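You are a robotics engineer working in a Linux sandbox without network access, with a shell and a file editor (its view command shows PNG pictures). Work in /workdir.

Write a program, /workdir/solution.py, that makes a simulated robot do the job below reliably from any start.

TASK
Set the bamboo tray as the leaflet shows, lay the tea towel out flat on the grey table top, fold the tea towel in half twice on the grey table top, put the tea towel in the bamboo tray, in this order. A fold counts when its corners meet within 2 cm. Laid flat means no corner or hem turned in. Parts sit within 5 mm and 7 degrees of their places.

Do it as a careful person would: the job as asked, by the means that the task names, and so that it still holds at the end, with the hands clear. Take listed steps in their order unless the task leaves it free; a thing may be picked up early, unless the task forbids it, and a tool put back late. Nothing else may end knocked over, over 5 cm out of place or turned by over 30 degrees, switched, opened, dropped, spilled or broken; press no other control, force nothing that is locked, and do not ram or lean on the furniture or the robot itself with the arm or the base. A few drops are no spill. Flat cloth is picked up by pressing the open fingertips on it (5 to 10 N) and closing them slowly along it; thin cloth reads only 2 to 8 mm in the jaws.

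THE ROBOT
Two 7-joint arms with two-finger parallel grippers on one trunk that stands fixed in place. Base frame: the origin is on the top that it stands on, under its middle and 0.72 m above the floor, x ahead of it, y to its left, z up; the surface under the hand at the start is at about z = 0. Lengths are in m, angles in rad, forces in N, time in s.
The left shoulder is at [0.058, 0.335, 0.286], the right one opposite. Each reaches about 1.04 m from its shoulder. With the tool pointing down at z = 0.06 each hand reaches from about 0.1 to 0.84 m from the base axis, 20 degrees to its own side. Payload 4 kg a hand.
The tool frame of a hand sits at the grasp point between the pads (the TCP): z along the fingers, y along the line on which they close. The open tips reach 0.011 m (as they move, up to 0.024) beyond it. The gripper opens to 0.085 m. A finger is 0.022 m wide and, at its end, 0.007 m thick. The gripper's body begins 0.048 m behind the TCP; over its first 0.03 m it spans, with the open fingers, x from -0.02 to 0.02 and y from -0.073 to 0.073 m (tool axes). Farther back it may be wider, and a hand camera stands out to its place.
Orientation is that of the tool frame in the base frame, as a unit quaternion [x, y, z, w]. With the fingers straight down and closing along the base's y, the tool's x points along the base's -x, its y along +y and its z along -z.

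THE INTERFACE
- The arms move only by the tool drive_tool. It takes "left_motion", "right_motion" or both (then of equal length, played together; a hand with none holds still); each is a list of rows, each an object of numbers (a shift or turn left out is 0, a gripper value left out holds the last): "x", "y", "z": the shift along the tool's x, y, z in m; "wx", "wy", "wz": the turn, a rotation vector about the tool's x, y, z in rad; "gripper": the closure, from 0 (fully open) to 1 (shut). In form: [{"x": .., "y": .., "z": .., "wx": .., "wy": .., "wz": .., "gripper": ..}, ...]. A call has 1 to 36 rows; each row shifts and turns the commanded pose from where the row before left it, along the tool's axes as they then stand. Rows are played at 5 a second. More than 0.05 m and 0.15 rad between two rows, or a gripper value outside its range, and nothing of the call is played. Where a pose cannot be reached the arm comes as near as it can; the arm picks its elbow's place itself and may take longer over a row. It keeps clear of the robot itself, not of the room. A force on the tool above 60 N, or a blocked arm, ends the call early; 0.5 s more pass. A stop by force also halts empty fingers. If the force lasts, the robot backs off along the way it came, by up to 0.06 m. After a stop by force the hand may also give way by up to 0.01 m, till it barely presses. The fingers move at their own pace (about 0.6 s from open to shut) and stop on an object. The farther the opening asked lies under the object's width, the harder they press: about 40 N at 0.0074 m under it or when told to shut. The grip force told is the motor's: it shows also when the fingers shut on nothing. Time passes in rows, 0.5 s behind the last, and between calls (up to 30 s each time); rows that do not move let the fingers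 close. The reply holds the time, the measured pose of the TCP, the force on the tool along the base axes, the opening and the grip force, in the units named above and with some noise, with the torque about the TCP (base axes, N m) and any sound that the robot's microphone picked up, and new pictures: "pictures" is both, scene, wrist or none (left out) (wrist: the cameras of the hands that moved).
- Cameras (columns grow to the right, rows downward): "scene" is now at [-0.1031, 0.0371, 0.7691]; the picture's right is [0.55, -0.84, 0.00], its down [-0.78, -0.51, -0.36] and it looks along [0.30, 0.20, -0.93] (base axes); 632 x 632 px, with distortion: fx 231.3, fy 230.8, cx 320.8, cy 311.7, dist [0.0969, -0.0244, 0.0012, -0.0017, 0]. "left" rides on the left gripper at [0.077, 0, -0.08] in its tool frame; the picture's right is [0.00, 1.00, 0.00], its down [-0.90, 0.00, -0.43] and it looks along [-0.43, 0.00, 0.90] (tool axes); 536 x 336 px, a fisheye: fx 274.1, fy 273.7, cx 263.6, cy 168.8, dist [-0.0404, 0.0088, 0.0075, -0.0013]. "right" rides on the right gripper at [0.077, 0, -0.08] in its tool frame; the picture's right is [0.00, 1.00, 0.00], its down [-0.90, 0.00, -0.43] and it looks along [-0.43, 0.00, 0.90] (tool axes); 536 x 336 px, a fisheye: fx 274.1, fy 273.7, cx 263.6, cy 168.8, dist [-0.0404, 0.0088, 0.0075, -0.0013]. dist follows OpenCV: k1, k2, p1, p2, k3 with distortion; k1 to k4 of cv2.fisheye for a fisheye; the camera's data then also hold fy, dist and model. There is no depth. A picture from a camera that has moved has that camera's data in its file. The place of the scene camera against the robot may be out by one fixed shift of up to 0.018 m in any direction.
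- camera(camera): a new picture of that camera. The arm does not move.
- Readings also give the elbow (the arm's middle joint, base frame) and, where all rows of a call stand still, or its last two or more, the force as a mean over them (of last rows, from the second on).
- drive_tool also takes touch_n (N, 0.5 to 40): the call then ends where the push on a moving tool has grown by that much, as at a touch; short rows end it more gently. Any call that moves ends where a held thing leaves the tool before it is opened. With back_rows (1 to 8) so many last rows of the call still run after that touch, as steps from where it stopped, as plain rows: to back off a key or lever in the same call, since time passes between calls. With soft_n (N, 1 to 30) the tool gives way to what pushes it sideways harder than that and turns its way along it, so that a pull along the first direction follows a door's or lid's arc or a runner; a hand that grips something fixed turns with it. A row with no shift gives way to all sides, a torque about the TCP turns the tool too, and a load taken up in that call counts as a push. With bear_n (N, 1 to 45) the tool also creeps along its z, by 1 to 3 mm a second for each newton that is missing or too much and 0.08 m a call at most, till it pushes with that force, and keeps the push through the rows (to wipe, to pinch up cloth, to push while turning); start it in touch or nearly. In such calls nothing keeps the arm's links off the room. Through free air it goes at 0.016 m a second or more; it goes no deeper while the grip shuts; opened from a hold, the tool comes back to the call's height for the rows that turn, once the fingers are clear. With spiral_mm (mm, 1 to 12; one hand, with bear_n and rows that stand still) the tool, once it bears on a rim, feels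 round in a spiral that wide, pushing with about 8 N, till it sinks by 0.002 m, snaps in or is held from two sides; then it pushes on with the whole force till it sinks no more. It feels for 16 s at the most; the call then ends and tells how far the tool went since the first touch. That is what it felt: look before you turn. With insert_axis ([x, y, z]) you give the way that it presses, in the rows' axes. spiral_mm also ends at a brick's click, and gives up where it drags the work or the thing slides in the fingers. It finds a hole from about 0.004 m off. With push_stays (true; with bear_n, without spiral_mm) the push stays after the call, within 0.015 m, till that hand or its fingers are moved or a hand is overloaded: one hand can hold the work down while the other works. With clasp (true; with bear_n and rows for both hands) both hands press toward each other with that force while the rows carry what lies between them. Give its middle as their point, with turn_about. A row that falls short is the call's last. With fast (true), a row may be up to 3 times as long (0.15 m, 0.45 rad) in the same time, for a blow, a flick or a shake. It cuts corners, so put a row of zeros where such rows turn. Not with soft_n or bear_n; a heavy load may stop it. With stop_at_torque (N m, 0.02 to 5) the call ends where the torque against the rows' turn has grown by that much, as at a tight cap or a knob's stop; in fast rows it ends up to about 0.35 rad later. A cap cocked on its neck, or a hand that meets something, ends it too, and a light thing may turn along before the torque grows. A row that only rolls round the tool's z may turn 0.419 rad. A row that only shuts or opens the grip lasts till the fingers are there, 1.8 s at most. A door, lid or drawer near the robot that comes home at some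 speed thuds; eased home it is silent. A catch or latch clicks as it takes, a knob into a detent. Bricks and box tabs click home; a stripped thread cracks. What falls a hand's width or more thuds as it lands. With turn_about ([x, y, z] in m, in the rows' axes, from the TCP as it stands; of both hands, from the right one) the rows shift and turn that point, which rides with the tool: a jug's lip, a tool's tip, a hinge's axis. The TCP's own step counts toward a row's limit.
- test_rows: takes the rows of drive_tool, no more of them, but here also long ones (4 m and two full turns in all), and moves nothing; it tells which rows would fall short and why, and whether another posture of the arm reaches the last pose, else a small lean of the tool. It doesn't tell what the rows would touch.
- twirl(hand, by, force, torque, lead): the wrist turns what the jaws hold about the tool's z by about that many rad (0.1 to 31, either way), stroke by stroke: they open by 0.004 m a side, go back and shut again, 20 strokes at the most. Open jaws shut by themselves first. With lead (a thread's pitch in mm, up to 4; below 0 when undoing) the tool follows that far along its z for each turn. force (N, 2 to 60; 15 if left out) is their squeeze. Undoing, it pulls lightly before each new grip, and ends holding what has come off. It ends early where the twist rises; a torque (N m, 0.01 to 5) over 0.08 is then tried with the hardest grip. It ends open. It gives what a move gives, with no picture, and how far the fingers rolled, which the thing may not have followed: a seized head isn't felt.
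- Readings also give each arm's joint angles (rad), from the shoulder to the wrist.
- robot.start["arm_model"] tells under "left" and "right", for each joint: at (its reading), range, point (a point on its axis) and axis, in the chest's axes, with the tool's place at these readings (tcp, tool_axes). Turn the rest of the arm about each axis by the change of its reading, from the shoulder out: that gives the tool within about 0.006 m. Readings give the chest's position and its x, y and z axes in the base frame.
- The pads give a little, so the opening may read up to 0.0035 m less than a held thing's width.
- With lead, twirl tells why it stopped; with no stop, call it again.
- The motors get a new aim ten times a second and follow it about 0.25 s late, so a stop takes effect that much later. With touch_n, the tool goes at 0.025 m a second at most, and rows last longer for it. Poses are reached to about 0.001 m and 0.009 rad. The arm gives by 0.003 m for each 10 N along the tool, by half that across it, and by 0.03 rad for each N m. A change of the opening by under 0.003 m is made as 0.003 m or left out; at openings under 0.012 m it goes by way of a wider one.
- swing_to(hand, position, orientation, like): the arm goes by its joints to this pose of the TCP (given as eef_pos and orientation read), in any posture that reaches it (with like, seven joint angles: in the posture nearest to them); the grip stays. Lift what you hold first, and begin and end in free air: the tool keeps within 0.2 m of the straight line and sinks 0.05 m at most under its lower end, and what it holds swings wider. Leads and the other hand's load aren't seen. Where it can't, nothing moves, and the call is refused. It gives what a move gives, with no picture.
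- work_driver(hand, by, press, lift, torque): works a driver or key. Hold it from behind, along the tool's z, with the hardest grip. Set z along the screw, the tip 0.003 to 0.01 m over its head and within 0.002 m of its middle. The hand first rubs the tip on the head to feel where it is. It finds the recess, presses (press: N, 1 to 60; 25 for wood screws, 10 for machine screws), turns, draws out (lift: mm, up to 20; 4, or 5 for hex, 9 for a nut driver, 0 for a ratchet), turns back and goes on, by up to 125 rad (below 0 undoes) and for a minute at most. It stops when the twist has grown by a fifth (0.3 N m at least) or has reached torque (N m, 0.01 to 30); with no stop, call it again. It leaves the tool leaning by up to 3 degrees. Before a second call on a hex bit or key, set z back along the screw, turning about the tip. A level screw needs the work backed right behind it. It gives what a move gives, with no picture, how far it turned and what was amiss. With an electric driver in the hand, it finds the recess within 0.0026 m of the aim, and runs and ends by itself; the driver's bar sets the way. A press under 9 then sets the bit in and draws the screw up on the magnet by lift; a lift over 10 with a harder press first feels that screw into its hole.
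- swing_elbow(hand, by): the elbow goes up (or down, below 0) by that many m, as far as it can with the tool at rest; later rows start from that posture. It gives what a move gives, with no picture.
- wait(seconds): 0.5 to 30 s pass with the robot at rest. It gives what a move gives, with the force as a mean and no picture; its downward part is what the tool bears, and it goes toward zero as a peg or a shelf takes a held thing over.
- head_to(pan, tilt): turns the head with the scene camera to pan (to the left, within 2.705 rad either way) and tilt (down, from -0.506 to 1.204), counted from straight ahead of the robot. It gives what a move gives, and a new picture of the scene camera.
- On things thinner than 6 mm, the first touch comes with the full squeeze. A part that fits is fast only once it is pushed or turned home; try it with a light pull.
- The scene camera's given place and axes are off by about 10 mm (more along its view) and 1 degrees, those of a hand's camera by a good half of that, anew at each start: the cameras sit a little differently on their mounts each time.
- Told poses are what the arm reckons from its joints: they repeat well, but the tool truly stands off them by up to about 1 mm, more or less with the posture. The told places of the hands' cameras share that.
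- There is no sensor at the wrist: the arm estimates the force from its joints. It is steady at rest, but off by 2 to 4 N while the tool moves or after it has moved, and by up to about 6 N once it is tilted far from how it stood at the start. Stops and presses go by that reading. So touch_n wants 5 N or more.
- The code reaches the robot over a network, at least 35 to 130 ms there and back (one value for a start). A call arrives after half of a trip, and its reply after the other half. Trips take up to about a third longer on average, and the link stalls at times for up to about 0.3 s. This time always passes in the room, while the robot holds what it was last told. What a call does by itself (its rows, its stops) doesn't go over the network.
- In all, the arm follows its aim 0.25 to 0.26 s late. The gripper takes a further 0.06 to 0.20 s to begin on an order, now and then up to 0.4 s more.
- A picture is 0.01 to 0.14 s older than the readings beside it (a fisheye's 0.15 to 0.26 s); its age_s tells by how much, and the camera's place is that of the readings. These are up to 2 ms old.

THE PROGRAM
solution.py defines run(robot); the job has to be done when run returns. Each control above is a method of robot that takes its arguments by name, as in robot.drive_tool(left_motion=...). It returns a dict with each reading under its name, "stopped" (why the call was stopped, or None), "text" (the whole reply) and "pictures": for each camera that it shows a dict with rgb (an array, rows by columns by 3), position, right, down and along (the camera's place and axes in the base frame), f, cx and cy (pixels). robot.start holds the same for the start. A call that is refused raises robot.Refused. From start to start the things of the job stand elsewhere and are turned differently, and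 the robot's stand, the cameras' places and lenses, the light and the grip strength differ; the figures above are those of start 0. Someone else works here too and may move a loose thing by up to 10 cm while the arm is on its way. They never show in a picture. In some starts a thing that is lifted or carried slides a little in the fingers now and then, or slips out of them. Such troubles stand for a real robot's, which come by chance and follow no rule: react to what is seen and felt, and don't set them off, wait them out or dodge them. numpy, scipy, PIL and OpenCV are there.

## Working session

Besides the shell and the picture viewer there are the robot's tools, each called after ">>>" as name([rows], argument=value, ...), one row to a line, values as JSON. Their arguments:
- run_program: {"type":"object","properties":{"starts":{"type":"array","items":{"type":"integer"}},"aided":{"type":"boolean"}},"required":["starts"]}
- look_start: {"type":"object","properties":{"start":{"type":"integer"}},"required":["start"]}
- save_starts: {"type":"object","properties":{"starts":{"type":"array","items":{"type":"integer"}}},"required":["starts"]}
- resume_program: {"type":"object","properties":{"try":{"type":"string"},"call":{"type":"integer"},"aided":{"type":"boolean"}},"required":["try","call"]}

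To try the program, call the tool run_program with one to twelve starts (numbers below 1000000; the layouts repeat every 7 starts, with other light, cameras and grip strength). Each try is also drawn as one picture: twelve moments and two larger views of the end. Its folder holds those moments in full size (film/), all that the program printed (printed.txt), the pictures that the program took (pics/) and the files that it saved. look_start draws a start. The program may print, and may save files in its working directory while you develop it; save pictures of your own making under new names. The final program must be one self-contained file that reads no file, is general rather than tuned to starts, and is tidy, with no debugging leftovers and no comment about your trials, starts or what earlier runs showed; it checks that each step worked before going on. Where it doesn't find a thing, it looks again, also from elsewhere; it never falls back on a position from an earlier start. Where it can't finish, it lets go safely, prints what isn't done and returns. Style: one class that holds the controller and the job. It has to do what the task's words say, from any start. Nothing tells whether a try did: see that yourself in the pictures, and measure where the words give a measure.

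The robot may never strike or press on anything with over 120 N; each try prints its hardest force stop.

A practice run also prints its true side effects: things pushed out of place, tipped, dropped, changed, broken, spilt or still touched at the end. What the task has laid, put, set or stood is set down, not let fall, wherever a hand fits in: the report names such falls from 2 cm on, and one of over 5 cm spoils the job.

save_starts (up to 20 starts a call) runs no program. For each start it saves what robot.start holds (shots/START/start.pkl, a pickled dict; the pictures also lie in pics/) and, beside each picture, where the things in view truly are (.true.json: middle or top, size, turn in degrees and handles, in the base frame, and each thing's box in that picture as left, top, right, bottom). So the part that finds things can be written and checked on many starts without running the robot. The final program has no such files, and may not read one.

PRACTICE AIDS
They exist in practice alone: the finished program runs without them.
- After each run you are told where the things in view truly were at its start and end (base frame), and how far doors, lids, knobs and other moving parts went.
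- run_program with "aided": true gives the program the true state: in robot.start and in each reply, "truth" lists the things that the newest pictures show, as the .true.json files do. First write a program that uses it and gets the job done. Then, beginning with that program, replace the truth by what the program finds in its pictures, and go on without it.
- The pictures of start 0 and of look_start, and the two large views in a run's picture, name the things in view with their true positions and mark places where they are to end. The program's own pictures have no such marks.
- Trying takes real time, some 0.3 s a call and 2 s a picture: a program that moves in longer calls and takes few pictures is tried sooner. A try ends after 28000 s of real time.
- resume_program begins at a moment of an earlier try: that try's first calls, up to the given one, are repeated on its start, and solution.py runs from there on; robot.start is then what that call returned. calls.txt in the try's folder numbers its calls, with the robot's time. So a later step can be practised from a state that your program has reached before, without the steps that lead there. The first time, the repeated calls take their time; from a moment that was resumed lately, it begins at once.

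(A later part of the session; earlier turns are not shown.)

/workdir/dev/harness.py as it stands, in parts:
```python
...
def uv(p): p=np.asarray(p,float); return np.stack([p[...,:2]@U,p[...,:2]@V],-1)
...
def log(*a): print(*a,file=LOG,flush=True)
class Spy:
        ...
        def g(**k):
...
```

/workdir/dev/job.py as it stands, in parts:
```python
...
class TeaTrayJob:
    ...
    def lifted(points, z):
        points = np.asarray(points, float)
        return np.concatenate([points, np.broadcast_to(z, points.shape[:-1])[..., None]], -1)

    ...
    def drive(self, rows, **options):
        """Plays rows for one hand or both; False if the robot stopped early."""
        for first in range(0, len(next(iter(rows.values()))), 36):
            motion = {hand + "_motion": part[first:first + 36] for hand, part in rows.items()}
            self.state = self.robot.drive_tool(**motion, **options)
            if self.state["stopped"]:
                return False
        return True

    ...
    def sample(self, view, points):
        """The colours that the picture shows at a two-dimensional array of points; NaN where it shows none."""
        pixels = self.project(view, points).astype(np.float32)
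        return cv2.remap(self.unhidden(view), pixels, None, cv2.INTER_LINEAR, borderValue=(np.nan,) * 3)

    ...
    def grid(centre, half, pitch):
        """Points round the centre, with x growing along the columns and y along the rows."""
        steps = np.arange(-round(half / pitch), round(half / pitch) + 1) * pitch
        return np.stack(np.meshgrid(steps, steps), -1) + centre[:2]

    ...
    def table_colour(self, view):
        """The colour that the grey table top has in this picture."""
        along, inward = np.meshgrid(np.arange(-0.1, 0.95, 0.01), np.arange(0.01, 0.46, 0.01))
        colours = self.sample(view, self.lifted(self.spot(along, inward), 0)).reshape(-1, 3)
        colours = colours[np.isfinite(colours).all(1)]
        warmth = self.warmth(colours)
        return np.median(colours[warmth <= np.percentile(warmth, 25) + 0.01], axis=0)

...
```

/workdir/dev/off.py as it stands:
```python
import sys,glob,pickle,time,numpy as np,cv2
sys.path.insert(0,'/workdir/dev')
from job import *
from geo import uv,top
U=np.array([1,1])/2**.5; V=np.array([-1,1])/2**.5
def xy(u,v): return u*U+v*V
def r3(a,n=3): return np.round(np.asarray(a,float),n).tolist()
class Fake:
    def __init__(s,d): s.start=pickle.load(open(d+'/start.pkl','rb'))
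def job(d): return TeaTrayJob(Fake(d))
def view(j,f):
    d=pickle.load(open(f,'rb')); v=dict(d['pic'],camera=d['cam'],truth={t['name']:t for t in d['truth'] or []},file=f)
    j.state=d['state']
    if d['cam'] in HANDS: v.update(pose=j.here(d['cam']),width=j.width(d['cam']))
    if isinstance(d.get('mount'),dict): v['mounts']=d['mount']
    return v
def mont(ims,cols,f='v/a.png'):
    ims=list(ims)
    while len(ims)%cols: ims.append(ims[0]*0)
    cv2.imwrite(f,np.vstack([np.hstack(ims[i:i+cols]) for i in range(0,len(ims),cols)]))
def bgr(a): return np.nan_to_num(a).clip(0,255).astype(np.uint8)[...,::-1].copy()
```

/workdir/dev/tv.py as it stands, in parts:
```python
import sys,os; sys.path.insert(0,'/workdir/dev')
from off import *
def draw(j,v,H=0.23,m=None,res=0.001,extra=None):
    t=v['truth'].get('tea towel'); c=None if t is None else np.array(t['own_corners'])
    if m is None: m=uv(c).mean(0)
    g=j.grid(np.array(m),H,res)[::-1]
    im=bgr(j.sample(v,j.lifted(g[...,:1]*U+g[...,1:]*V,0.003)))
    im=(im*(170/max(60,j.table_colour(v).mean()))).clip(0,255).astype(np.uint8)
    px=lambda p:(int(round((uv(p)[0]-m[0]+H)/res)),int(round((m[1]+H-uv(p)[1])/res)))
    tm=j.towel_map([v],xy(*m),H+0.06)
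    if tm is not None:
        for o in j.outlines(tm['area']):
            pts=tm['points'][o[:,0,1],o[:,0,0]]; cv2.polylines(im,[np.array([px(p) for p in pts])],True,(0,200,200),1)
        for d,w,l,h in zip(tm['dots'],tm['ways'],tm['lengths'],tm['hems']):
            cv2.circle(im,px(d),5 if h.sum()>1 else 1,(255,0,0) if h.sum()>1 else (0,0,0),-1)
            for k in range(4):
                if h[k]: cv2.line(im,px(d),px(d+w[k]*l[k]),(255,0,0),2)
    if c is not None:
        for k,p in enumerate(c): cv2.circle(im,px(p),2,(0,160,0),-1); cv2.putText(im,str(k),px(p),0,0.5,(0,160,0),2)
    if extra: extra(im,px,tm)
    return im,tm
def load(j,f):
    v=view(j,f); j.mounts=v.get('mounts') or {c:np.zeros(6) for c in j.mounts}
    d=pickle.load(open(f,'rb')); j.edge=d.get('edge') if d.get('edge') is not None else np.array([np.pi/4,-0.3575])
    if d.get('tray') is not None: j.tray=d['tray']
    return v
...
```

View /workdir/v/a.png

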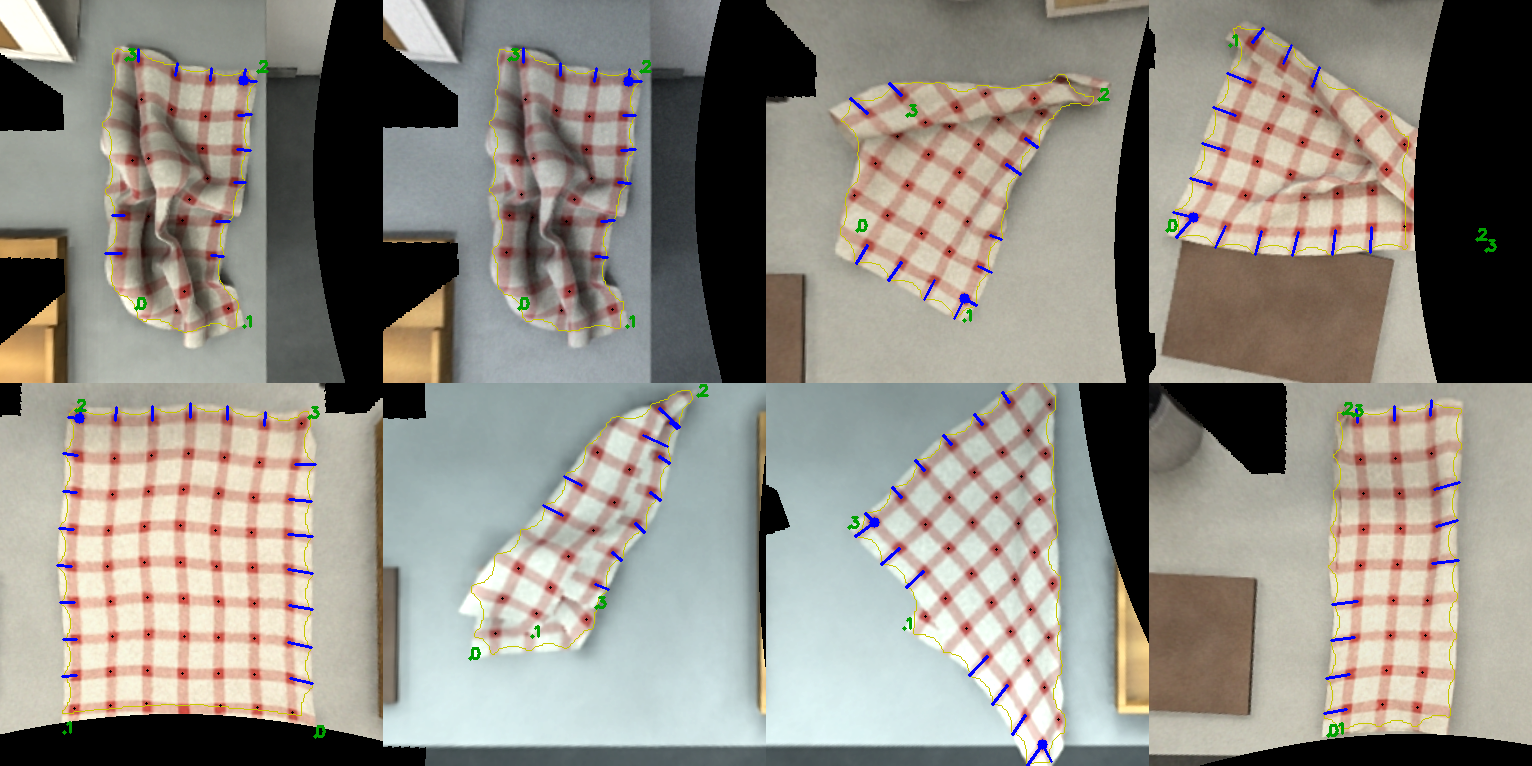

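>>> run_program(starts=[14,15,16,17,18,19,20], aided=true)

```text
start 14: the program crashed; ended at 337 s after 228 calls; force stops 0; side effects: none; picture: runs/035_start14/film.png
truly, at the start (base frame, m): brewing cup middle [0.418, 0.117, 0.037], turned 32.0 degrees; steel infuser middle [0.283, 0.031, 0.032], turned 32.0 degrees; china lid middle [0.403, 0.01, 0.021], turned 32.0 degrees; tasting bowl middle [0.327, -0.038, 0.027], turned 32.0 degrees; sample jar middle [0.472, 0.051, 0.032], turned 32.0 degrees; sand timer middle [0.348, 0.079, 0.042], turned 32.0 degrees; tea towel middle [0.588, 0.655, 0.017], its own corners [[0.648, 0.542, 0.001], [0.746, 0.611, 0.001], [0.558, 0.821, 0.001], [0.446, 0.727, 0.001]], 43% lying open; grey table top top [0.235, 0.289, 0.0], turned -135.0 degrees; bamboo tray top [0.589, 0.309, 0.006], turned 45.0 degrees; short parts board middle [0.372, 0.041, 0.003], turned 32.0 degrees; bamboo tray middle [0.56, 0.338, 0.012], turned 45.0 degrees; tasting leaflet middle [0.189, 0.602, 0.133], turned 45.0 degrees
truly, at the end (base frame, m): brewing cup middle [0.413, 0.355, 0.037], turned 60.0 degrees; steel infuser middle [0.413, 0.355, 0.052], turned 94.0 degrees; china lid middle [0.413, 0.355, 0.086], turned 60.0 degrees; tasting bowl middle [0.469, 0.41, 0.027], turned 61.0 degrees; sample jar middle [0.517, 0.458, 0.032], turned 60.0 degrees; sand timer middle [0.388, 0.187, 0.011], turned -148.0 degrees; tea towel middle [0.588, 0.655, 0.017], its own corners [[0.648, 0.542, 0.001], [0.746, 0.611, 0.001], [0.558, 0.821, 0.001], [0.446, 0.727, 0.001]], 43% lying open; grey table top top [0.235, 0.289, 0.0], turned -135.0 degrees; bamboo tray top [0.589, 0.309, 0.006], turned 45.0 degrees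; bamboo tray middle [0.56, 0.338, 0.012], turned 45.0 degrees; short parts board middle [0.372, 0.041, 0.003], turned 32.0 degrees; tasting leaflet middle [0.189, 0.602, 0.133], turned 45.0 degrees
Traceback (most recent call last):
  File "solution.py", line 1257, in run
    j.survey(); j.set_tray(); home=j.clear_table(); r.towel=True; log('NOTE TRAYDONE',r.n)
                ~~~~~~~~~~^^
  File "solution.py", line 1141, in set_tray
    self.set_part(name)
    ~~~~~~~~~~~~~^^^^^^
  File "solution.py", line 710, in set_part
    self.search_parts(name, last_seen)
    ~~~~~~~~~~~~~~~~~^^^^^^^^^^^^^^^^^
  File "solution.py", line 565, in search_parts
    raise RuntimeError(f"the {wanted} was not found standing on the table")
RuntimeError: the timer was not found standing on the table

start 15: the program crashed; ended at 746 s after 335 calls; force stops 0; side effects: none; picture: runs/035_start15/film.png
truly, at the start (base frame, m): brewing cup middle [0.396, 0.122, 0.037], turned 40.0 degrees; steel infuser middle [0.274, 0.019, 0.032], turned 40.0 degrees; china lid middle [0.396, 0.014, 0.021], turned 40.0 degrees; tasting bowl middle [0.327, -0.044, 0.027], turned 40.0 degrees; sample jar middle [0.459, 0.064, 0.032], turned 40.0 degrees; sand timer middle [0.332, 0.074, 0.042], turned 40.0 degrees; tea towel middle [0.588, 0.655, 0.017], its own corners [[0.648, 0.542, 0.001], [0.746, 0.611, 0.001], [0.558, 0.821, 0.001], [0.446, 0.727, 0.001]], 43% lying open; grey table top top [0.235, 0.289, 0.0], turned -135.0 degrees; bamboo tray top [0.589, 0.309, 0.006], turned 45.0 degrees; short parts board middle [0.361, 0.04, 0.003], turned 40.0 degrees; tasting leaflet middle [0.227, 0.585, 0.133], turned 46.0 degrees; bamboo tray middle [0.56, 0.338, 0.012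], turned 45.0 degrees
truly, at the end (base frame, m): brewing cup middle [0.414, 0.353, 0.037], turned 69.0 degrees; steel infuser middle [0.414, 0.352, 0.052], turned 89.0 degrees; china lid middle [0.414, 0.351, 0.086], turned 69.0 degrees; tasting bowl middle [0.469, 0.409, 0.027], turned 69.0 degrees; sample jar middle [0.517, 0.457, 0.032], turned 68.0 degrees; sand timer middle [0.554, 0.494, 0.042], turned 69.0 degrees; tea towel middle [0.437, 0.172, 0.012], its own corners [[0.605, 0.041, -0.027], [0.543, 0.156, 0.018], [0.257, 0.301, 0.008], [0.428, 0.144, 0.01]], 24% lying open; grey table top top [0.235, 0.289, 0.0], turned -135.0 degrees; bamboo tray top [0.589, 0.309, 0.006], turned 45.0 degrees; bamboo tray middle [0.56, 0.338, 0.012], turned 45.0 degrees; tasting leaflet middle [0.227, 0.585, 0.133], turned 46.0 degrees; short parts board middle [0.174, -0.169, 0.003], turned 44.0 degrees
Traceback (most recent call last):
  File "solution.py", line 1258, in run
    t=j.spread_towel(); m=j.margins(t); log('NOTE FLAT',r.n,r3(m))
  File "solution.py", line 1035, in spread_towel
    raise RuntimeError("the tea towel could not be laid flat")
RuntimeError: the tea towel could not be laid flat

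start 16: the program ran to its end; ended at 640 s after 326 calls; force stops 0; side effects: none; picture: runs/035_start16/film.png
truly, at the start (base frame, m): brewing cup middle [0.408, 0.128, 0.037], turned 36.0 degrees; steel infuser middle [0.279, 0.033, 0.032], turned 36.0 degrees; china lid middle [0.4, 0.02, 0.021], turned 36.0 degrees; tasting bowl middle [0.328, -0.033, 0.027], turned 36.0 degrees; sample jar middle [0.467, 0.065, 0.032], turned 36.0 degrees; sand timer middle [0.341, 0.084, 0.042], turned 36.0 degrees; tea towel middle [0.589, 0.655, 0.017], its own corners [[0.648, 0.542, 0.001], [0.747, 0.611, 0.001], [0.558, 0.821, 0.001], [0.446, 0.727, 0.001]], 43% lying open; grey table top top [0.235, 0.288, 0.0], turned -135.0 degrees; bamboo tray top [0.589, 0.309, 0.006], turned 45.0 degrees; short parts board middle [0.367, 0.048, 0.003], turned 36.0 degrees; tasting leaflet middle [0.219, 0.565, 0.133], turned 40.0 degrees; bamboo tray middle [0.56, 0.338, 0.012], turned 45.0 degrees
truly, at the end (base frame, m): brewing cup middle [0.413, 0.354, 0.037], turned 65.0 degrees; steel infuser middle [0.412, 0.354, 0.052], turned 85.0 degrees; china lid middle [0.413, 0.355, 0.086], turned 70.0 degrees; tasting bowl middle [0.469, 0.41, 0.027], turned 65.0 degrees; sample jar middle [0.517, 0.459, 0.032], turned 64.0 degrees; sand timer middle [0.555, 0.496, 0.042], turned 65.0 degrees; tea towel middle [0.599, 0.33, 0.014], its own corners [[0.601, 0.219, 0.015], [0.579, 0.235, 0.009], [0.571, 0.221, 0.009], [0.555, 0.236, 0.008]], 26% lying open; grey table top top [0.235, 0.288, 0.0], turned -135.0 degrees; bamboo tray top [0.589, 0.309, 0.006], turned 45.0 degrees; bamboo tray middle [0.56, 0.338, 0.012], turned 45.0 degrees; tasting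 leaflet middle [0.219, 0.565, 0.133], turned 40.0 degrees

start 17: the program ran to its end; ended at 759 s after 368 calls; force stops 0; side effects: none; picture: runs/035_start17/film.png
truly, at the start (base frame, m): brewing cup middle [0.368, 0.116, 0.037], turned 48.0 degrees; steel infuser middle [0.261, -0.003, 0.032], turned 48.0 degrees; china lid middle [0.382, 0.009, 0.021], turned 48.0 degrees; tasting bowl middle [0.322, -0.058, 0.027], turned 48.0 degrees; sample jar middle [0.438, 0.066, 0.032], turned 48.0 degrees; sand timer middle [0.311, 0.06, 0.042], turned 48.0 degrees; tea towel middle [0.588, 0.655, 0.017], its own corners [[0.648, 0.542, 0.001], [0.746, 0.611, 0.001], [0.558, 0.821, 0.001], [0.446, 0.727, 0.001]], 43% lying open; grey table top top [0.235, 0.289, 0.0], turned -135.0 degrees; bamboo tray top [0.589, 0.309, 0.006], turned 45.0 degrees; short parts board middle [0.344, 0.03, 0.003], turned 48.0 degrees; tasting leaflet middle [0.204, 0.595, 0.133], turned 58.0 degrees; bamboo tray middle [0.56, 0.338, 0.012], turned 45.0 degrees
truly, at the end (base frame, m): brewing cup middle [0.414, 0.353, 0.037], turned 77.0 degrees; steel infuser middle [0.414, 0.353, 0.052], turned 86.0 degrees; china lid middle [0.415, 0.353, 0.086], turned 76.0 degrees; tasting bowl middle [0.469, 0.41, 0.027], turned 77.0 degrees; sample jar middle [0.517, 0.458, 0.032], turned 77.0 degrees; sand timer middle [0.555, 0.495, 0.042], turned 76.0 degrees; tea towel middle [0.617, 0.328, 0.02], its own corners [[0.549, 0.369, 0.007], [0.565, 0.377, 0.011], [0.573, 0.216, 0.025], [0.57, 0.225, 0.01]], 24% lying open; grey table top top [0.235, 0.289, 0.0], turned -135.0 degrees; bamboo tray top [0.589, 0.309, 0.006], turned 45.0 degrees; bamboo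 tray middle [0.56, 0.338, 0.012], turned 45.0 degrees; tasting leaflet middle [0.204, 0.595, 0.133], turned 58.0 degrees

start 18: the program ran to its end; ended at 559 s after 287 calls; force stops 0; side effects: none; picture: runs/035_start18/film.png
truly, at the start (base frame, m): brewing cup middle [0.408, 0.124, 0.037], turned 40.0 degrees; steel infuser middle [0.286, 0.02, 0.032], turned 40.0 degrees; china lid middle [0.408, 0.016, 0.021], turned 40.0 degrees; tasting bowl middle [0.339, -0.042, 0.027], turned 40.0 degrees; sample jar middle [0.471, 0.065, 0.032], turned 40.0 degrees; sand timer middle [0.344, 0.076, 0.042], turned 40.0 degrees; tea towel middle [0.588, 0.655, 0.017], its own corners [[0.648, 0.542, 0.001], [0.746, 0.611, 0.001], [0.558, 0.821, 0.001], [0.446, 0.727, 0.001]], 43% lying open; grey table top top [0.235, 0.289, 0.0], turned -135.0 degrees; bamboo tray top [0.589, 0.309, 0.006], turned 45.0 degrees; short parts board middle [0.373, 0.041, 0.003], turned 40.0 degrees; tasting leaflet middle [0.189, 0.62, 0.133], turned 41.0 degrees; bamboo tray middle [0.56, 0.338, 0.012], turned 45.0 degrees
truly, at the end (base frame, m): brewing cup middle [0.413, 0.355, 0.037], turned 69.0 degrees; steel infuser middle [0.413, 0.355, 0.052], turned 89.0 degrees; china lid middle [0.414, 0.356, 0.086], turned 69.0 degrees; tasting bowl middle [0.468, 0.41, 0.027], turned 70.0 degrees; sample jar middle [0.517, 0.459, 0.032], turned 69.0 degrees; sand timer middle [0.555, 0.495, 0.042], turned 69.0 degrees; tea towel middle [0.331, 0.101, 0.002], its own corners [[0.107, 0.126, 0.001], [0.293, 0.322, 0.001], [0.546, 0.076, 0.009], [0.358, -0.116, 0.001]], 98% lying open; grey table top top [0.235, 0.289, 0.0], turned -135.0 degrees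; bamboo tray top [0.589, 0.309, 0.006], turned 45.0 degrees; bamboo tray middle [0.56, 0.338, 0.012], turned 45.0 degrees; tasting leaflet middle [0.189, 0.62, 0.133], turned 41.0 degrees; short parts board middle [0.204, -0.168, 0.003], turned 41.0 degrees

start 19: the program ran to its end; ended at 610 s after 330 calls; force stops 0; side effects: none; picture: runs/035_start19/film.png
truly, at the start (base frame, m): brewing cup middle [0.388, 0.118, 0.037], turned 35.0 degrees; steel infuser middle [0.258, 0.025, 0.032], turned 35.0 degrees; china lid middle [0.379, 0.01, 0.021], turned 35.0 degrees; tasting bowl middle [0.306, -0.042, 0.027], turned 35.0 degrees; sample jar middle [0.446, 0.054, 0.032], turned 35.0 degrees; sand timer middle [0.32, 0.075, 0.042], turned 35.0 degrees; tea towel middle [0.588, 0.655, 0.017], its own corners [[0.648, 0.542, 0.001], [0.746, 0.611, 0.001], [0.558, 0.821, 0.001], [0.446, 0.727, 0.001]], 43% lying open; grey table top top [0.235, 0.289, 0.0], turned -135.0 degrees; bamboo tray top [0.589, 0.309, 0.006], turned 45.0 degrees; tasting leaflet middle [0.223, 0.575, 0.133], turned 53.0 degrees; bamboo tray middle [0.56, 0.338, 0.012], turned 45.0 degrees; short parts board middle [0.346, 0.039, 0.003], turned 35.0 degrees
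truly, at the end (base frame, m): brewing cup middle [0.413, 0.355, 0.037], turned 60.0 degrees; steel infuser middle [0.413, 0.355, 0.052], turned 92.0 degrees; china lid middle [0.414, 0.355, 0.086], turned 68.0 degrees; tasting bowl middle [0.469, 0.41, 0.027], turned 65.0 degrees; sample jar middle [0.517, 0.458, 0.032], turned 59.0 degrees; sand timer middle [0.554, 0.495, 0.042], turned 64.0 degrees; tea towel middle [0.598, 0.332, 0.014], its own corners [[0.564, 0.226, 0.007], [0.533, 0.264, 0.008], [0.565, 0.226, 0.009], [0.585, 0.222, 0.008]], 26% lying open; grey table top top [0.235, 0.289, 0.0], turned -135.0 degrees; bamboo tray top [0.589, 0.309, 0.006], turned 45.0 degrees; bamboo tray middle [0.56, 0.338, 0.012], turned 45.0 degrees; tasting leaflet middle [0.223, 0.575, 0.133], turned 53.0 degrees

start 20: the program crashed; ended at 744 s after 374 calls; force stops 0; side effects: none; picture: runs/035_start20/film.png
truly, at the start (base frame, m): brewing cup middle [0.402, 0.113, 0.037], turned 34.0 degrees; steel infuser middle [0.27, 0.023, 0.032], turned 34.0 degrees; china lid middle [0.391, 0.006, 0.021], turned 34.0 degrees; tasting bowl middle [0.316, -0.045, 0.027], turned 34.0 degrees; sample jar middle [0.458, 0.048, 0.032], turned 34.0 degrees; sand timer middle [0.333, 0.072, 0.042], turned 34.0 degrees; tea towel middle [0.588, 0.655, 0.017], its own corners [[0.648, 0.542, 0.001], [0.746, 0.611, 0.001], [0.558, 0.821, 0.001], [0.446, 0.727, 0.001]], 43% lying open; grey table top top [0.235, 0.289, 0.0], turned -135.0 degrees; bamboo tray top [0.589, 0.309, 0.006], turned 45.0 degrees; short parts board middle [0.359, 0.035, 0.003], turned 34.0 degrees; tasting leaflet middle [0.206, 0.612, 0.133], turned 45.0 degrees;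 bamboo tray middle [0.56, 0.338, 0.012], turned 45.0 degrees
truly, at the end (base frame, m): brewing cup middle [0.414, 0.355, 0.037], turned 60.0 degrees; steel infuser middle [0.413, 0.354, 0.052], turned 83.0 degrees; china lid middle [0.414, 0.354, 0.086], turned 63.0 degrees; tasting bowl middle [0.469, 0.41, 0.027], turned 97.0 degrees; sample jar middle [0.517, 0.458, 0.032], turned 57.0 degrees; sand timer middle [0.555, 0.495, 0.042], turned 59.0 degrees; tea towel middle [0.335, 0.098, 0.002], its own corners [[0.37, -0.127, 0.001], [0.549, 0.073, 0.015], [0.299, 0.316, 0.007], [0.168, 0.14, 0.002]], 96% lying open; grey table top top [0.235, 0.289, 0.0], turned -135.0 degrees; bamboo tray top [0.589, 0.309, 0.006], turned 45.0 degrees; bamboo tray middle [0.56, 0.338, 0.012], turned 45.0 degrees; short parts board middle [0.159, -0.172, 0.003], turned 45.0 degrees; tasting leaflet middle [0.206, 0.612, 0.133], turned 45.0 degrees
Traceback (most recent call last):
  File "solution.py", line 1258, in run
    t=j.spread_towel(); m=j.margins(t); log('NOTE FLAT',r.n,r3(m))
  File "solution.py", line 1035, in spread_towel
    raise RuntimeError("the tea towel could not be laid flat")
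RuntimeError: the tea towel could not be laid flat
```

```bash
cd /workdir; RES=0.0028 python3 dev/ts.py 11 035_start{15,16,17,18,19,20}; for s in 15 16 17 18 19 20; do echo == $s; sed -n '/TRAYDONE/,$p' runs/035_start$s/log.txt | grep -E "NOTE (span|FL|FO|ST)|leav|left the|slip|reach|REFUSED" | sed 's/NOTE //; s, q\[[^]]*\],,g; s/drive_tool//' | cut -c1-150 | tr '\n' ';' | tr -d ','; echo; done
```

```text
== 15
span 0.433 0.0027 0.0023;span 0.3781 0.0023 0.002;span 0.3457 0.002 0.0027;span 0.3466 0.0027 0.0027;span 0.4056 0.0023 0.0035;span 0.315 0.0035 0.0023;span 0.4322 0.0023 0.0035;span 0.3348 0.0023 0.0027;
== 16
span 0.4331 0.0028 0.0024;span 0.2329 0.0024 0.0028;span 0.2519 0.0024 0.0024;FLAT 260 [[0.014 0.026] [0.026 0.015]];FOLD1 271;FOLD2 291;STOWED 313;
== 17
span 0.4337 0.0104 0.0024;span 0.2026 0.0032 0.0027;span 0.4335 0.0024 0.0024;span 0.3669 0.0024 0.002;span 0.434 0.0024 0.0024;span 0.2024 0.0027 0.0027;FLAT 302 [[0.026 0.015] [0.026 0.013]];FOLD1 313;FOLD2 333;STOWED 355;
== 18
span 0.4337 0.003 0.0011;span 0.2607 0.0022 0.0019;span 0.3164 0.0015 0.0019;FLAT 282 [[0.026 0.014] [0.014 0.026]];
== 19
span 0.201 0.0031 0.0037;span 0.2587 0.0027 0.0024;FLAT 264 [[0.027 0.014] [0.014 0.026]];FOLD1 275;FOLD2 295;STOWED 317;
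== 20
span 0.2896 0.0023 0.0023;span 0.264 0.0029 0.0023;span 0.2282 0.002 0.0023;span 0.3472 0.0116 0.0029;span 0.3326 0.0023 0.0023;
```

View /workdir/v/a.png

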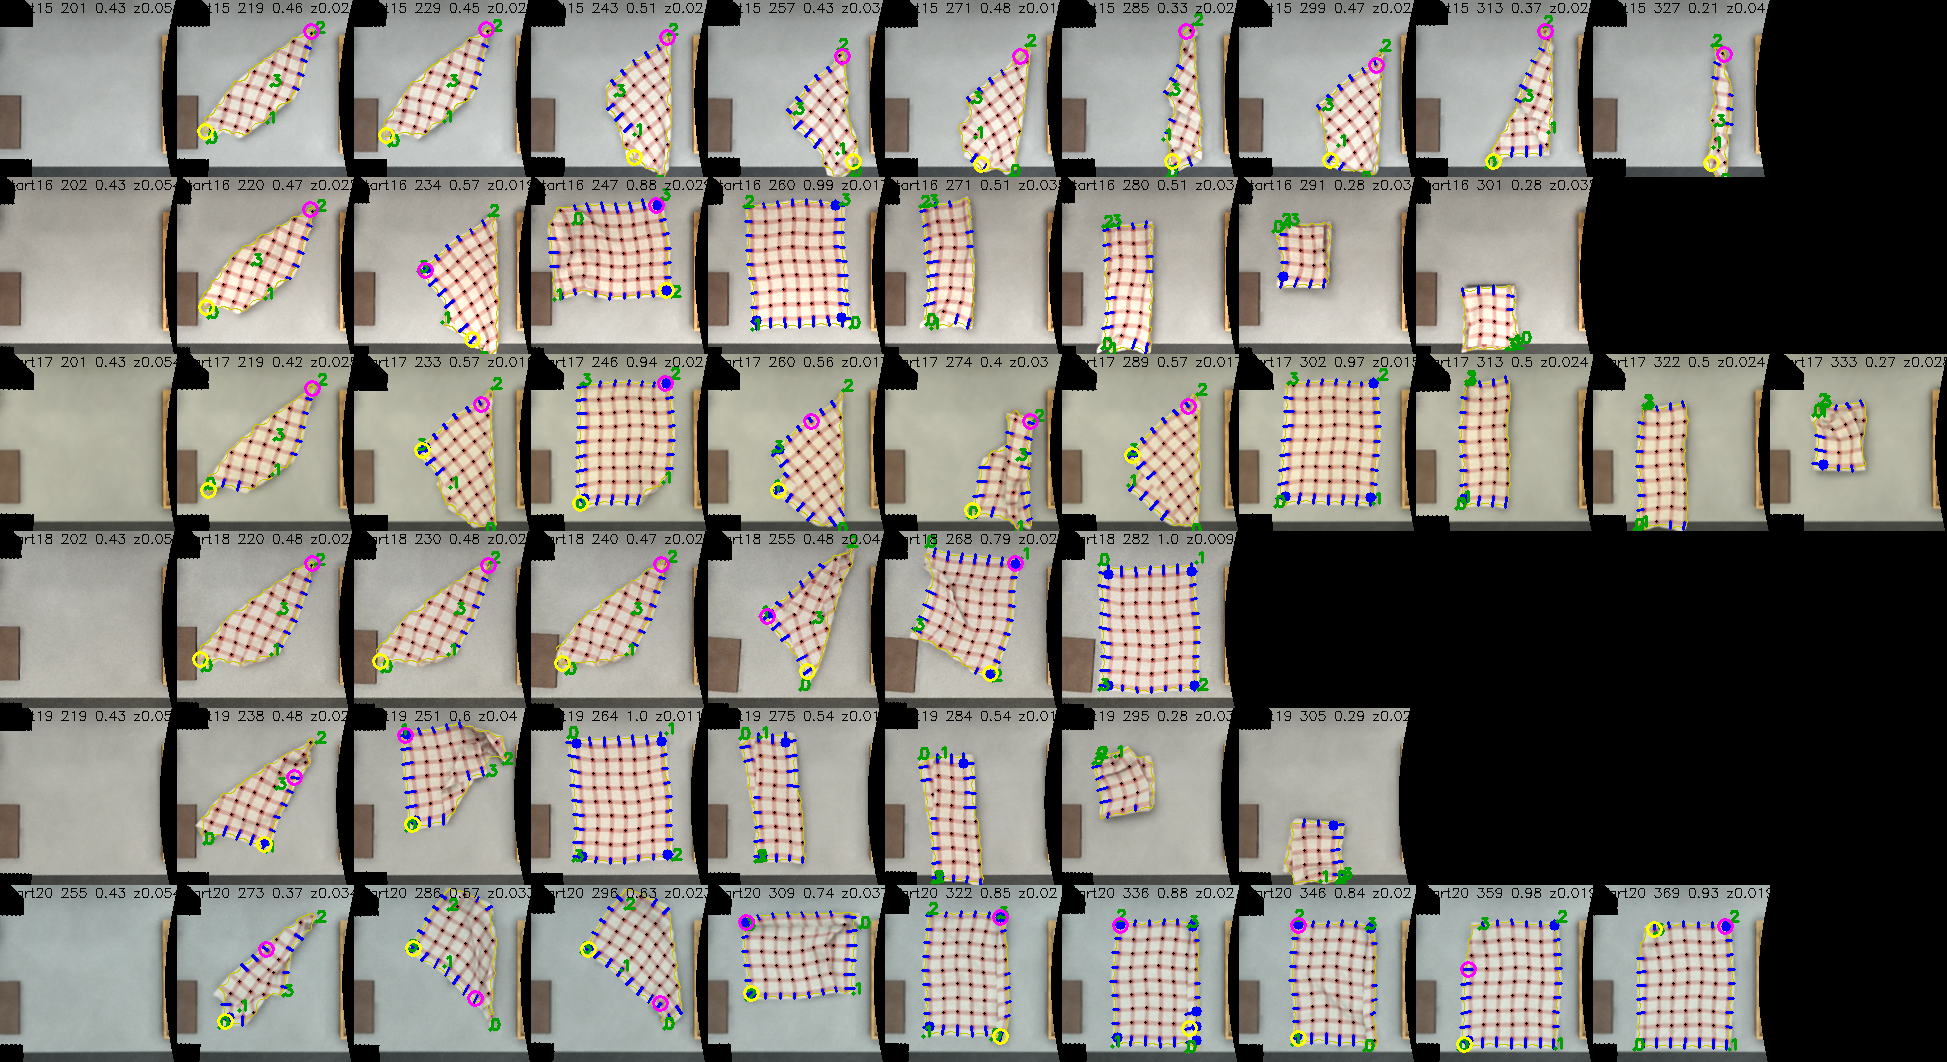

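```bash
cd /workdir && cat > dev/fl.sh <<'E'
#!/bin/bash
# fl.sh run_start from-pattern [grep]: compact log
sed -n "/$2/,\$p" /workdir/runs/$1/log.txt | grep -v " wait " | grep -E "${3:-.}" | sed 's/drive_tool//; s/camera right towel//; s/NOTE //; s/stopped in row \([0-9]*\) (\([a-z]*\) hand): the force on the tool.*/touch\1/; s, q\[[^]]*\],,g; s/0\.\([0-9]\)/.\1/g' | tr -d ",'" | cut -c1-${W:-190}
E
chmod +x dev/fl.sh; for s in 16 17 19; do echo == $s; dev/fl.sh 035_start$s "NOTE ready" "camera|NOTE (cross|stow|ready)|bear_n': 8" | tail -12; done; echo; for s in 15 18 20; do echo == $s;  dev/fl.sh 035_start$s TRAYDONE "bear_n': 8" | sed 's/{bear_n: 8}//'; done
```

```text
== 16
ready [[.1774 .4558] [.1555 .4358]] [[.0366 .0493] [.3941 .4031]]
263  t498/742 {bear_n: 8} l[.4229 .0237 .0256] w.0018 F[1.3 -.7 8.4] r[.4414 -.2941 .0258] w.0024 F[-.9 .7 7.4] 
271  [[.171 -.307 .035] [.182 -.317 .009] [.153 .023 .011] [.177 .025 .008]] .51 .035
280  [[.168 -.374 .029] [.185 -.387 .001] [.17 -.031 .01] [.193 -.03 .008]] .51 .03
cross [.1572 -.0142] [.1579 .3335] [.2068 -.0255] [.2026 .2987] [.1413 .3607]
291  [[.15 -.045 .008] [.177 -.035 .004] [.172 -.026 .005] [.194 -.025 .005]] .28 .031
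301  [[.35 -.356 .009] [.322 -.365 .004] [.328 -.375 .004] [.306 -.375 .005]] .28 .032
stow [.3393 -.0188] [.1582 .1808]
313  [[.58 -.27 .015] [.576 -.243 .009] [.56 -.247 .009] [.559 -.226 .008]] .26 .036
316  [[.58 -.27 .015] [.576 -.243 .009] [.56 -.247 .009] [.559 -.226 .008]] .26 .036
324  [[.58 -.27 .015] [.576 -.243 .009] [.56 -.247 .009] [.559 -.226 .008]] .26 .036
== 17
ready [[.1559 .4365] [.1794 .4464]] [[.0451 .0411] [.3955 .3991]]
305  t622/975 {bear_n: 8} l[.4315 .0189 .0257] w.0027 F[-.3 -2.6 6.9] r[.4255 -.3033 .0288] w.0065 F[-.7 .5 8.2] 
313  [[.168 -.325 .004] [.185 -.308 .008] [.195 .03 .024] [.196 .022 .012]] .5 .024
322  [[.17 -.385 -.021] [.187 -.377 .001] [.194 -.037 .024] [.197 -.045 .012]] .5 .024
cross [.1809 .0073] [.181 .288] [.2315 -.0255] [.2276 .2558] [.1418 .3493]
333  [[.175 -.066 .02] [.19 -.068 .015] [.189 -.035 .02] [.197 -.04 .011]] .27 .028
343  [[.342 -.354 .022] [.324 -.352 .013] [.321 -.386 .015] [.309 -.378 -.001]] .28 .026
stow [.3319 -.0302] [.1517 .193]
355  [[.649 -.127 .007] [.666 -.133 .011] [.558 -.252 .025] [.562 -.244 .01]] .24 .049
358  [[.649 -.127 .007] [.666 -.133 .011] [.558 -.252 .025] [.562 -.244 .01]] .24 .049
366  [[.649 -.127 .007] [.666 -.133 .011] [.558 -.252 .025] [.562 -.244 .01]] .24 .049
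== 19
ready [[.17 .4497] [.1519 .4311]] [[.0362 .0444] [.3929 .4006]]
267  t480/671 {bear_n: 8} l[.418 .0207 .026] w.0024 F[.3 -1.2 8.1] r[.4385 -.299 .0257] w.0041 F[.0 1.2 8.1] 
275  [[.144 .02 .001] [.2 .025 .017] [.193 -.32 .003] [.186 -.325 .001]] .54 .018
284  [[.149 -.035 .001] [.205 -.033 .017] [.193 -.38 -.002] [.187 -.383 -.009]] .54 .018
cross [.1914 -.0188] [.159 .3309] [.2414 -.0255] [.2052 .2983] [.1679 .3554]
295  [[.151 -.035 .001] [.202 -.03 .016] [.157 -.031 .002] [.141 -.049 .005]] .28 .036
305  [[.33 -.379 -.005] [.281 -.379 .005] [.327 -.382 .001] [.343 -.371 .005]] .29 .029
stow [.3492 -.0176] [.1643 .1739]
317  [[.559 -.239 .007] [.564 -.19 .008] [.559 -.24 .009] [.571 -.257 .008]] .26 .043
320  [[.559 -.239 .007] [.564 -.19 .008] [.559 -.24 .009] [.571 -.257 .008]] .26 .043
328  [[.559 -.239 .007] [.564 -.19 .008] [.559 -.24 .009] [.571 -.257 .008]] .26 .043

== 15
209  t335/370  l[.9578 .1688 .0254] w.0023 F[-.4 .0 7.2] 
222  t378/458  l[.4314 .0177 .0246] w.0027 F[2.3 .8 8.0] r[.1351 -.2616 .0296] w.0012 F[-1.1 .6 8.5] 
232  t406/500  l[.427 .0227 .0248] w.0027 F[1.1 .2 6.5] r[.1465 -.2729 .026] w.0027 F[-.6 -.3 7.8] 
246  t451/580  l[.4384 -.0003 .0246] w.0023 F[3.2 1.2 7.6] r[.3462 -.3357 .0258] w.0023 F[.0 .9 9.0] 
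260  t496/664  l[.4306 -.0524 .0255] w.002 F[-.6 -.7 7.7] r[.4627 -.3474 .0265] w.0027 F[.4 .8 8.1] 
274  t544/744  l[.434 -.0528 .0264] w.0031 F[1.0 .0 7.1] r[.3243 -.3538 .0251] w.0027 F[-.8 .0 7.8] 
288  t594/843  l[.4031 .0174 .0267] w.0023 F[1.0 1.0 8.2] r[.3646 -.3456 .0259] w.0062 F[-1.4 1.3 8.0] 
302  t641/932  l[.4378 -.0781 .026] w.0082 F[-.5 -.8 8.1] r[.3111 -.3427 .0251] w.0023 F[.5 2.1 7.9] 
316  t688/1022  l[.4173 .0179 .0254] w.0027 F[.0 -1.4 8.5] r[.27 -.3468 .0234] w.0035 F[-2.3 -.1 8.4] 
330  t730/1096  l[.4226 -.0465 .0258] w.007 F[-1.1 -2.3 8.3] r[.3861 -.3506 .0275] w.0027 F[-1.1 .6 8.5] 
== 18
210  t334/402  l[.9564 .1689 .0259] w.003 F[-2.5 -.4 8.4] 
223  t375/489  l[.4335 .0163 .0245] w.0022 F[.1 2.3 7.8] r[.1216 -.2532 .0297] w.0 F[-2.1 .0 8.2] 
233  t400/525  l[.4306 .0104 .0245] w.0022 F[.9 -1.6 7.8] r[.1277 -.2577 .0299] w.0 F[-.1 -.2 7.4] 
243  t423/563  l[.4193 .0126 .0248] w.003 F[1.3 .4 6.9] r[.1438 -.2647 .0299] w.0015 F[-1.7 -1.5 7.6] 
258  t472/681  l[.2214 -.1344 .026] w.0022 F[.3 1.1 8.0] r[.3335 -.2866 .0264] w.0022 F[-.4 -1.0 7.8] 
271  t512/755  l[.4169 .0157 .0284] w.0022 F[-2.7 .9 1.0] r[.3495 -.2917 .0257] w.0019 F[-1.7 -1.5 9.3] 
285  t556/836  l[.4156 -.0001 .0263] w.0 F[-.6 .8 6.9] r[.4248 -.3217 .0258] w.0015 F[-.6 .1 7.1] 
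== 20
263  t411/505  l[.9587 .1703 .0257] w.0023 F[-.7 -2.2 7.8] 
276  t448/584  l[.3046 -.0754 .0268] w.0023 F[-1.5 -1.0 9.5] r[.1908 -.2756 .0254] w.0023 F[1.0 -1.1 8.8] 
289  t489/681  l[.3953 -.211 .0262] w.0 F[-.1 1.4 9.3] r[.2224 -.0723 .0259] w.0023 F[2.5 -1.6 7.7] 
299  t522/731  l[.4161 -.2271 .027] w.0067 F[-.1 .6 8.0] r[.2176 -.0723 .0256] w.0023 F[1.0 .3 7.4] 
312  t562/809  l[.1615 -.0014 .0261] w.002 F[-.2 -1.3 7.8] r[.1769 -.198 .0256] w.0023 F[-.5 .4 7.2] 
325  t603/891  l[.3799 .016 .0263] w.0113 F[1.9 .0 7.6] r[.3797 -.3183 .0268] w.0029 F[1.3 -.2 7.4] 
339  t648/977  l[.2181 -.0073 .0265] w.0 F[-1.0 -.1 8.1] r[.4146 -.2946 .026] w.0029 F[.0 .0 8.9] 
349  t678/1021  l[.2213 -.0071 .0265] w.0023 F[-2.0 -.5 8.1] r[.2233 -.3227 .0256] w.0023 F[1.8 .4 7.6] 
362  t716/1095  l[.202 -.1323 .0255] w.0 F[.8 -.1 7.8] r[.1926 -.339 .0255] w.0017 F[-1.0 .1 8.2] 
372  t741/1126  l[.4248 -.012 .0256] w.0 F[1.1 -1.7 8.4] r[.2287 -.0192 .0253] w.0017 F[1.5 -1.1 7.3] 
```

```bash
cd /workdir && cat > dev/tz.py <<'E'
# tz.py cols H res file[:u,v]...: plain top views, centred on the towel
import sys; sys.path.insert(0,'/workdir/dev')
from tv import *
cols,H,res=int(sys.argv[1]),float(sys.argv[2]),float(sys.argv[3]); ims=[]; j=job('/workdir/runs/032_start4')
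for a in sys.argv[4:]:
    r,n,*m=a.split(':'); f=glob.glob(f'/workdir/runs/{r}/p{int(n):04d}_*.pkl')[0]; v=load(j,f); t=v['truth'].get('tea towel'); c=np.array(t['own_corners'])
    m=np.array(eval(m[0])) if m else uv(np.array(t['middle'])); g=j.grid(m,H,res)[::-1]
    im=bgr(j.sample(v,j.lifted(g[...,:1]*U+g[...,1:]*V,0.005))); im=(im*(150/max(60,j.table_colour(v).mean()))).clip(0,255).astype(np.uint8)
    for k,p in enumerate(uv(c)):
        q=(int((p[0]-m[0]+H)/res),int((m[1]+H-p[1])/res)); cv2.circle(im,q,2,(0,160,0),-1); cv2.putText(im,str(k),q,0,0.4,(0,130,0),1)
    cv2.putText(im,a[4:20],(2,12),0,0.45,(0,0,0),1); ims.append(im)
mont(ims,cols)
E
python3 dev/tz.py 4 0.2 0.001 035_start16:260 035_start16:271 035_start16:291 035_start17:313 035_start17:322 035_start17:333 035_start19:275 035_start19:295
```

```text
Traceback (most recent call last):
  File "/workdir/dev/tz.py", line 7, in <module>
    m=np.array(eval(m[0])) if m else uv(np.array(t['middle'])); g=j.grid(m,H,res)[::-1]
                                                 ~^^^^^^^^^^
KeyError: 'middle'
```

View /workdir/v/a.png

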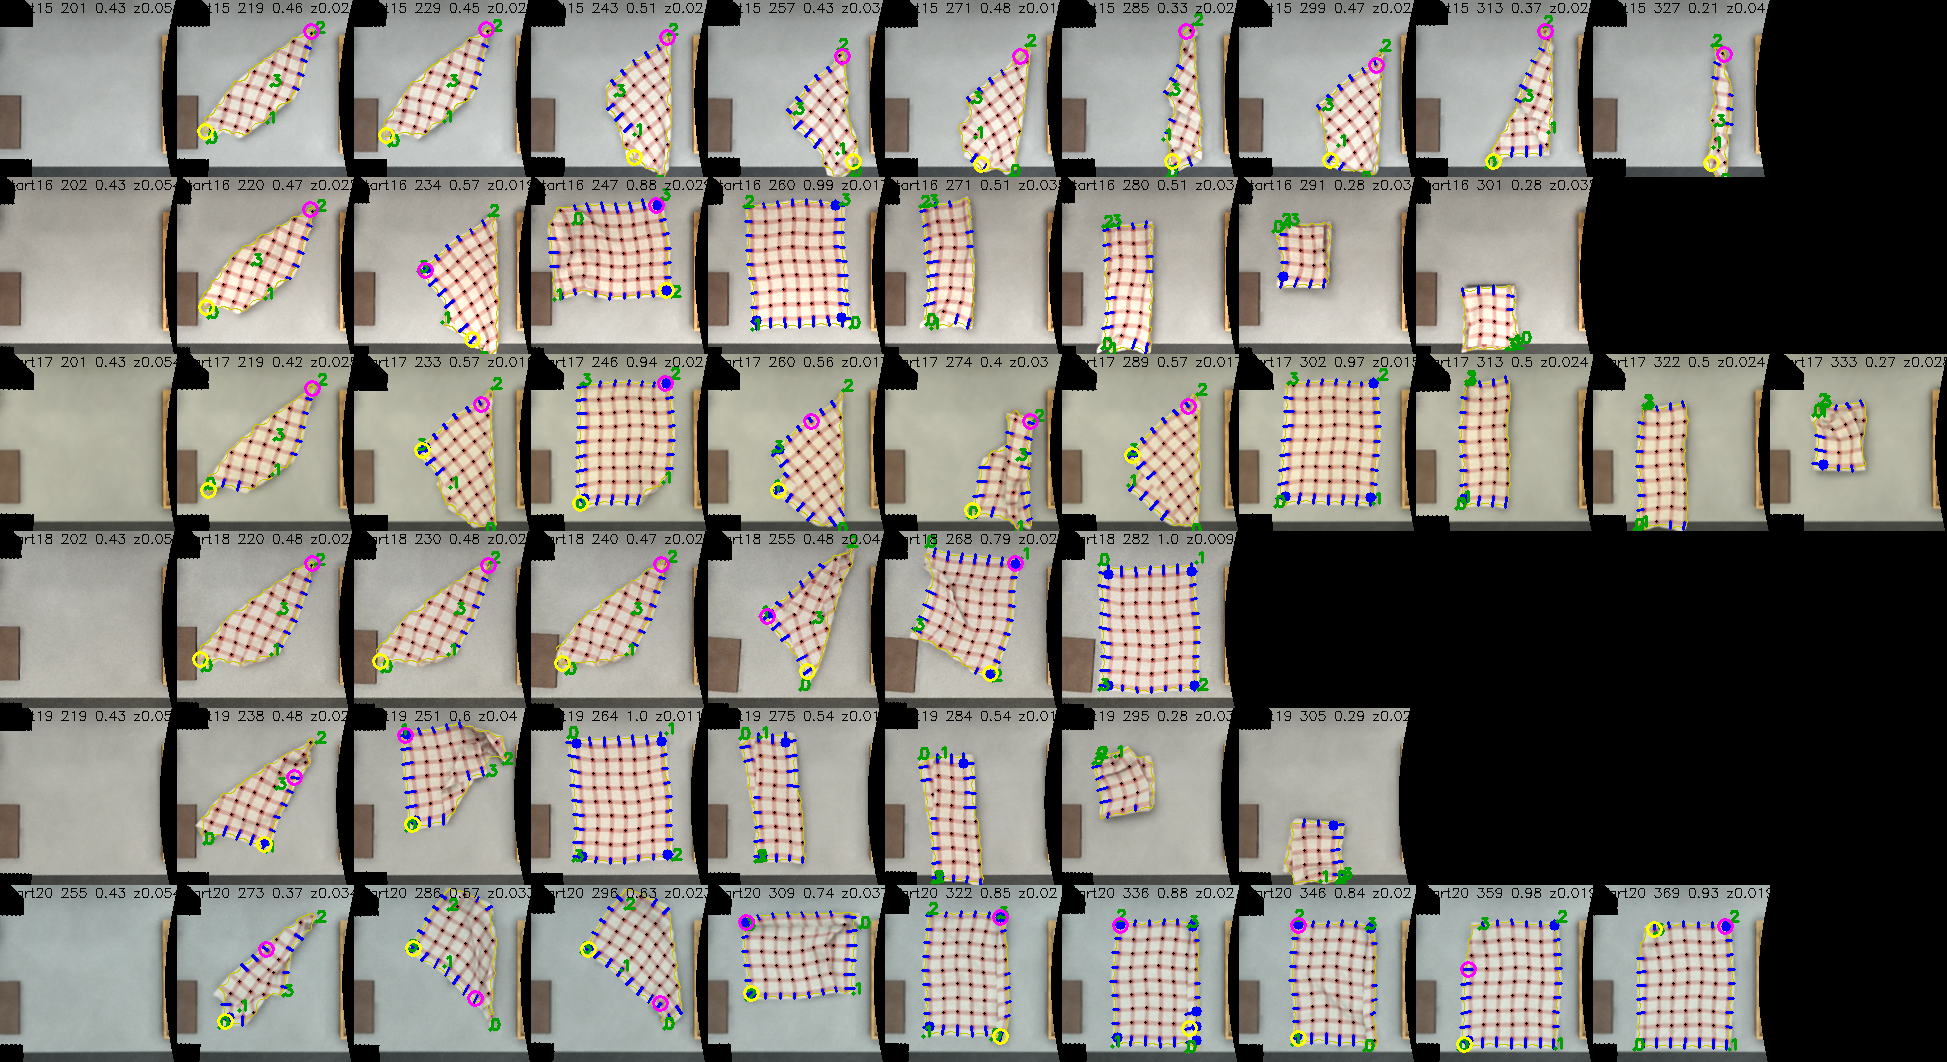

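```bash
cd /workdir && sed -i "s/uv(np.array(t\['middle'\]))/uv(j.towel_map([v],c.mean(0),0.3)['dots'].mean(0))/" dev/tz.py && rm v/a.png && python3 dev/tz.py 4 0.2 0.0011 035_start16:260 035_start16:271 035_start16:291 035_start17:313 035_start17:322 035_start17:333 035_start19:275 035_start19:295
```

```text
(no output)
```

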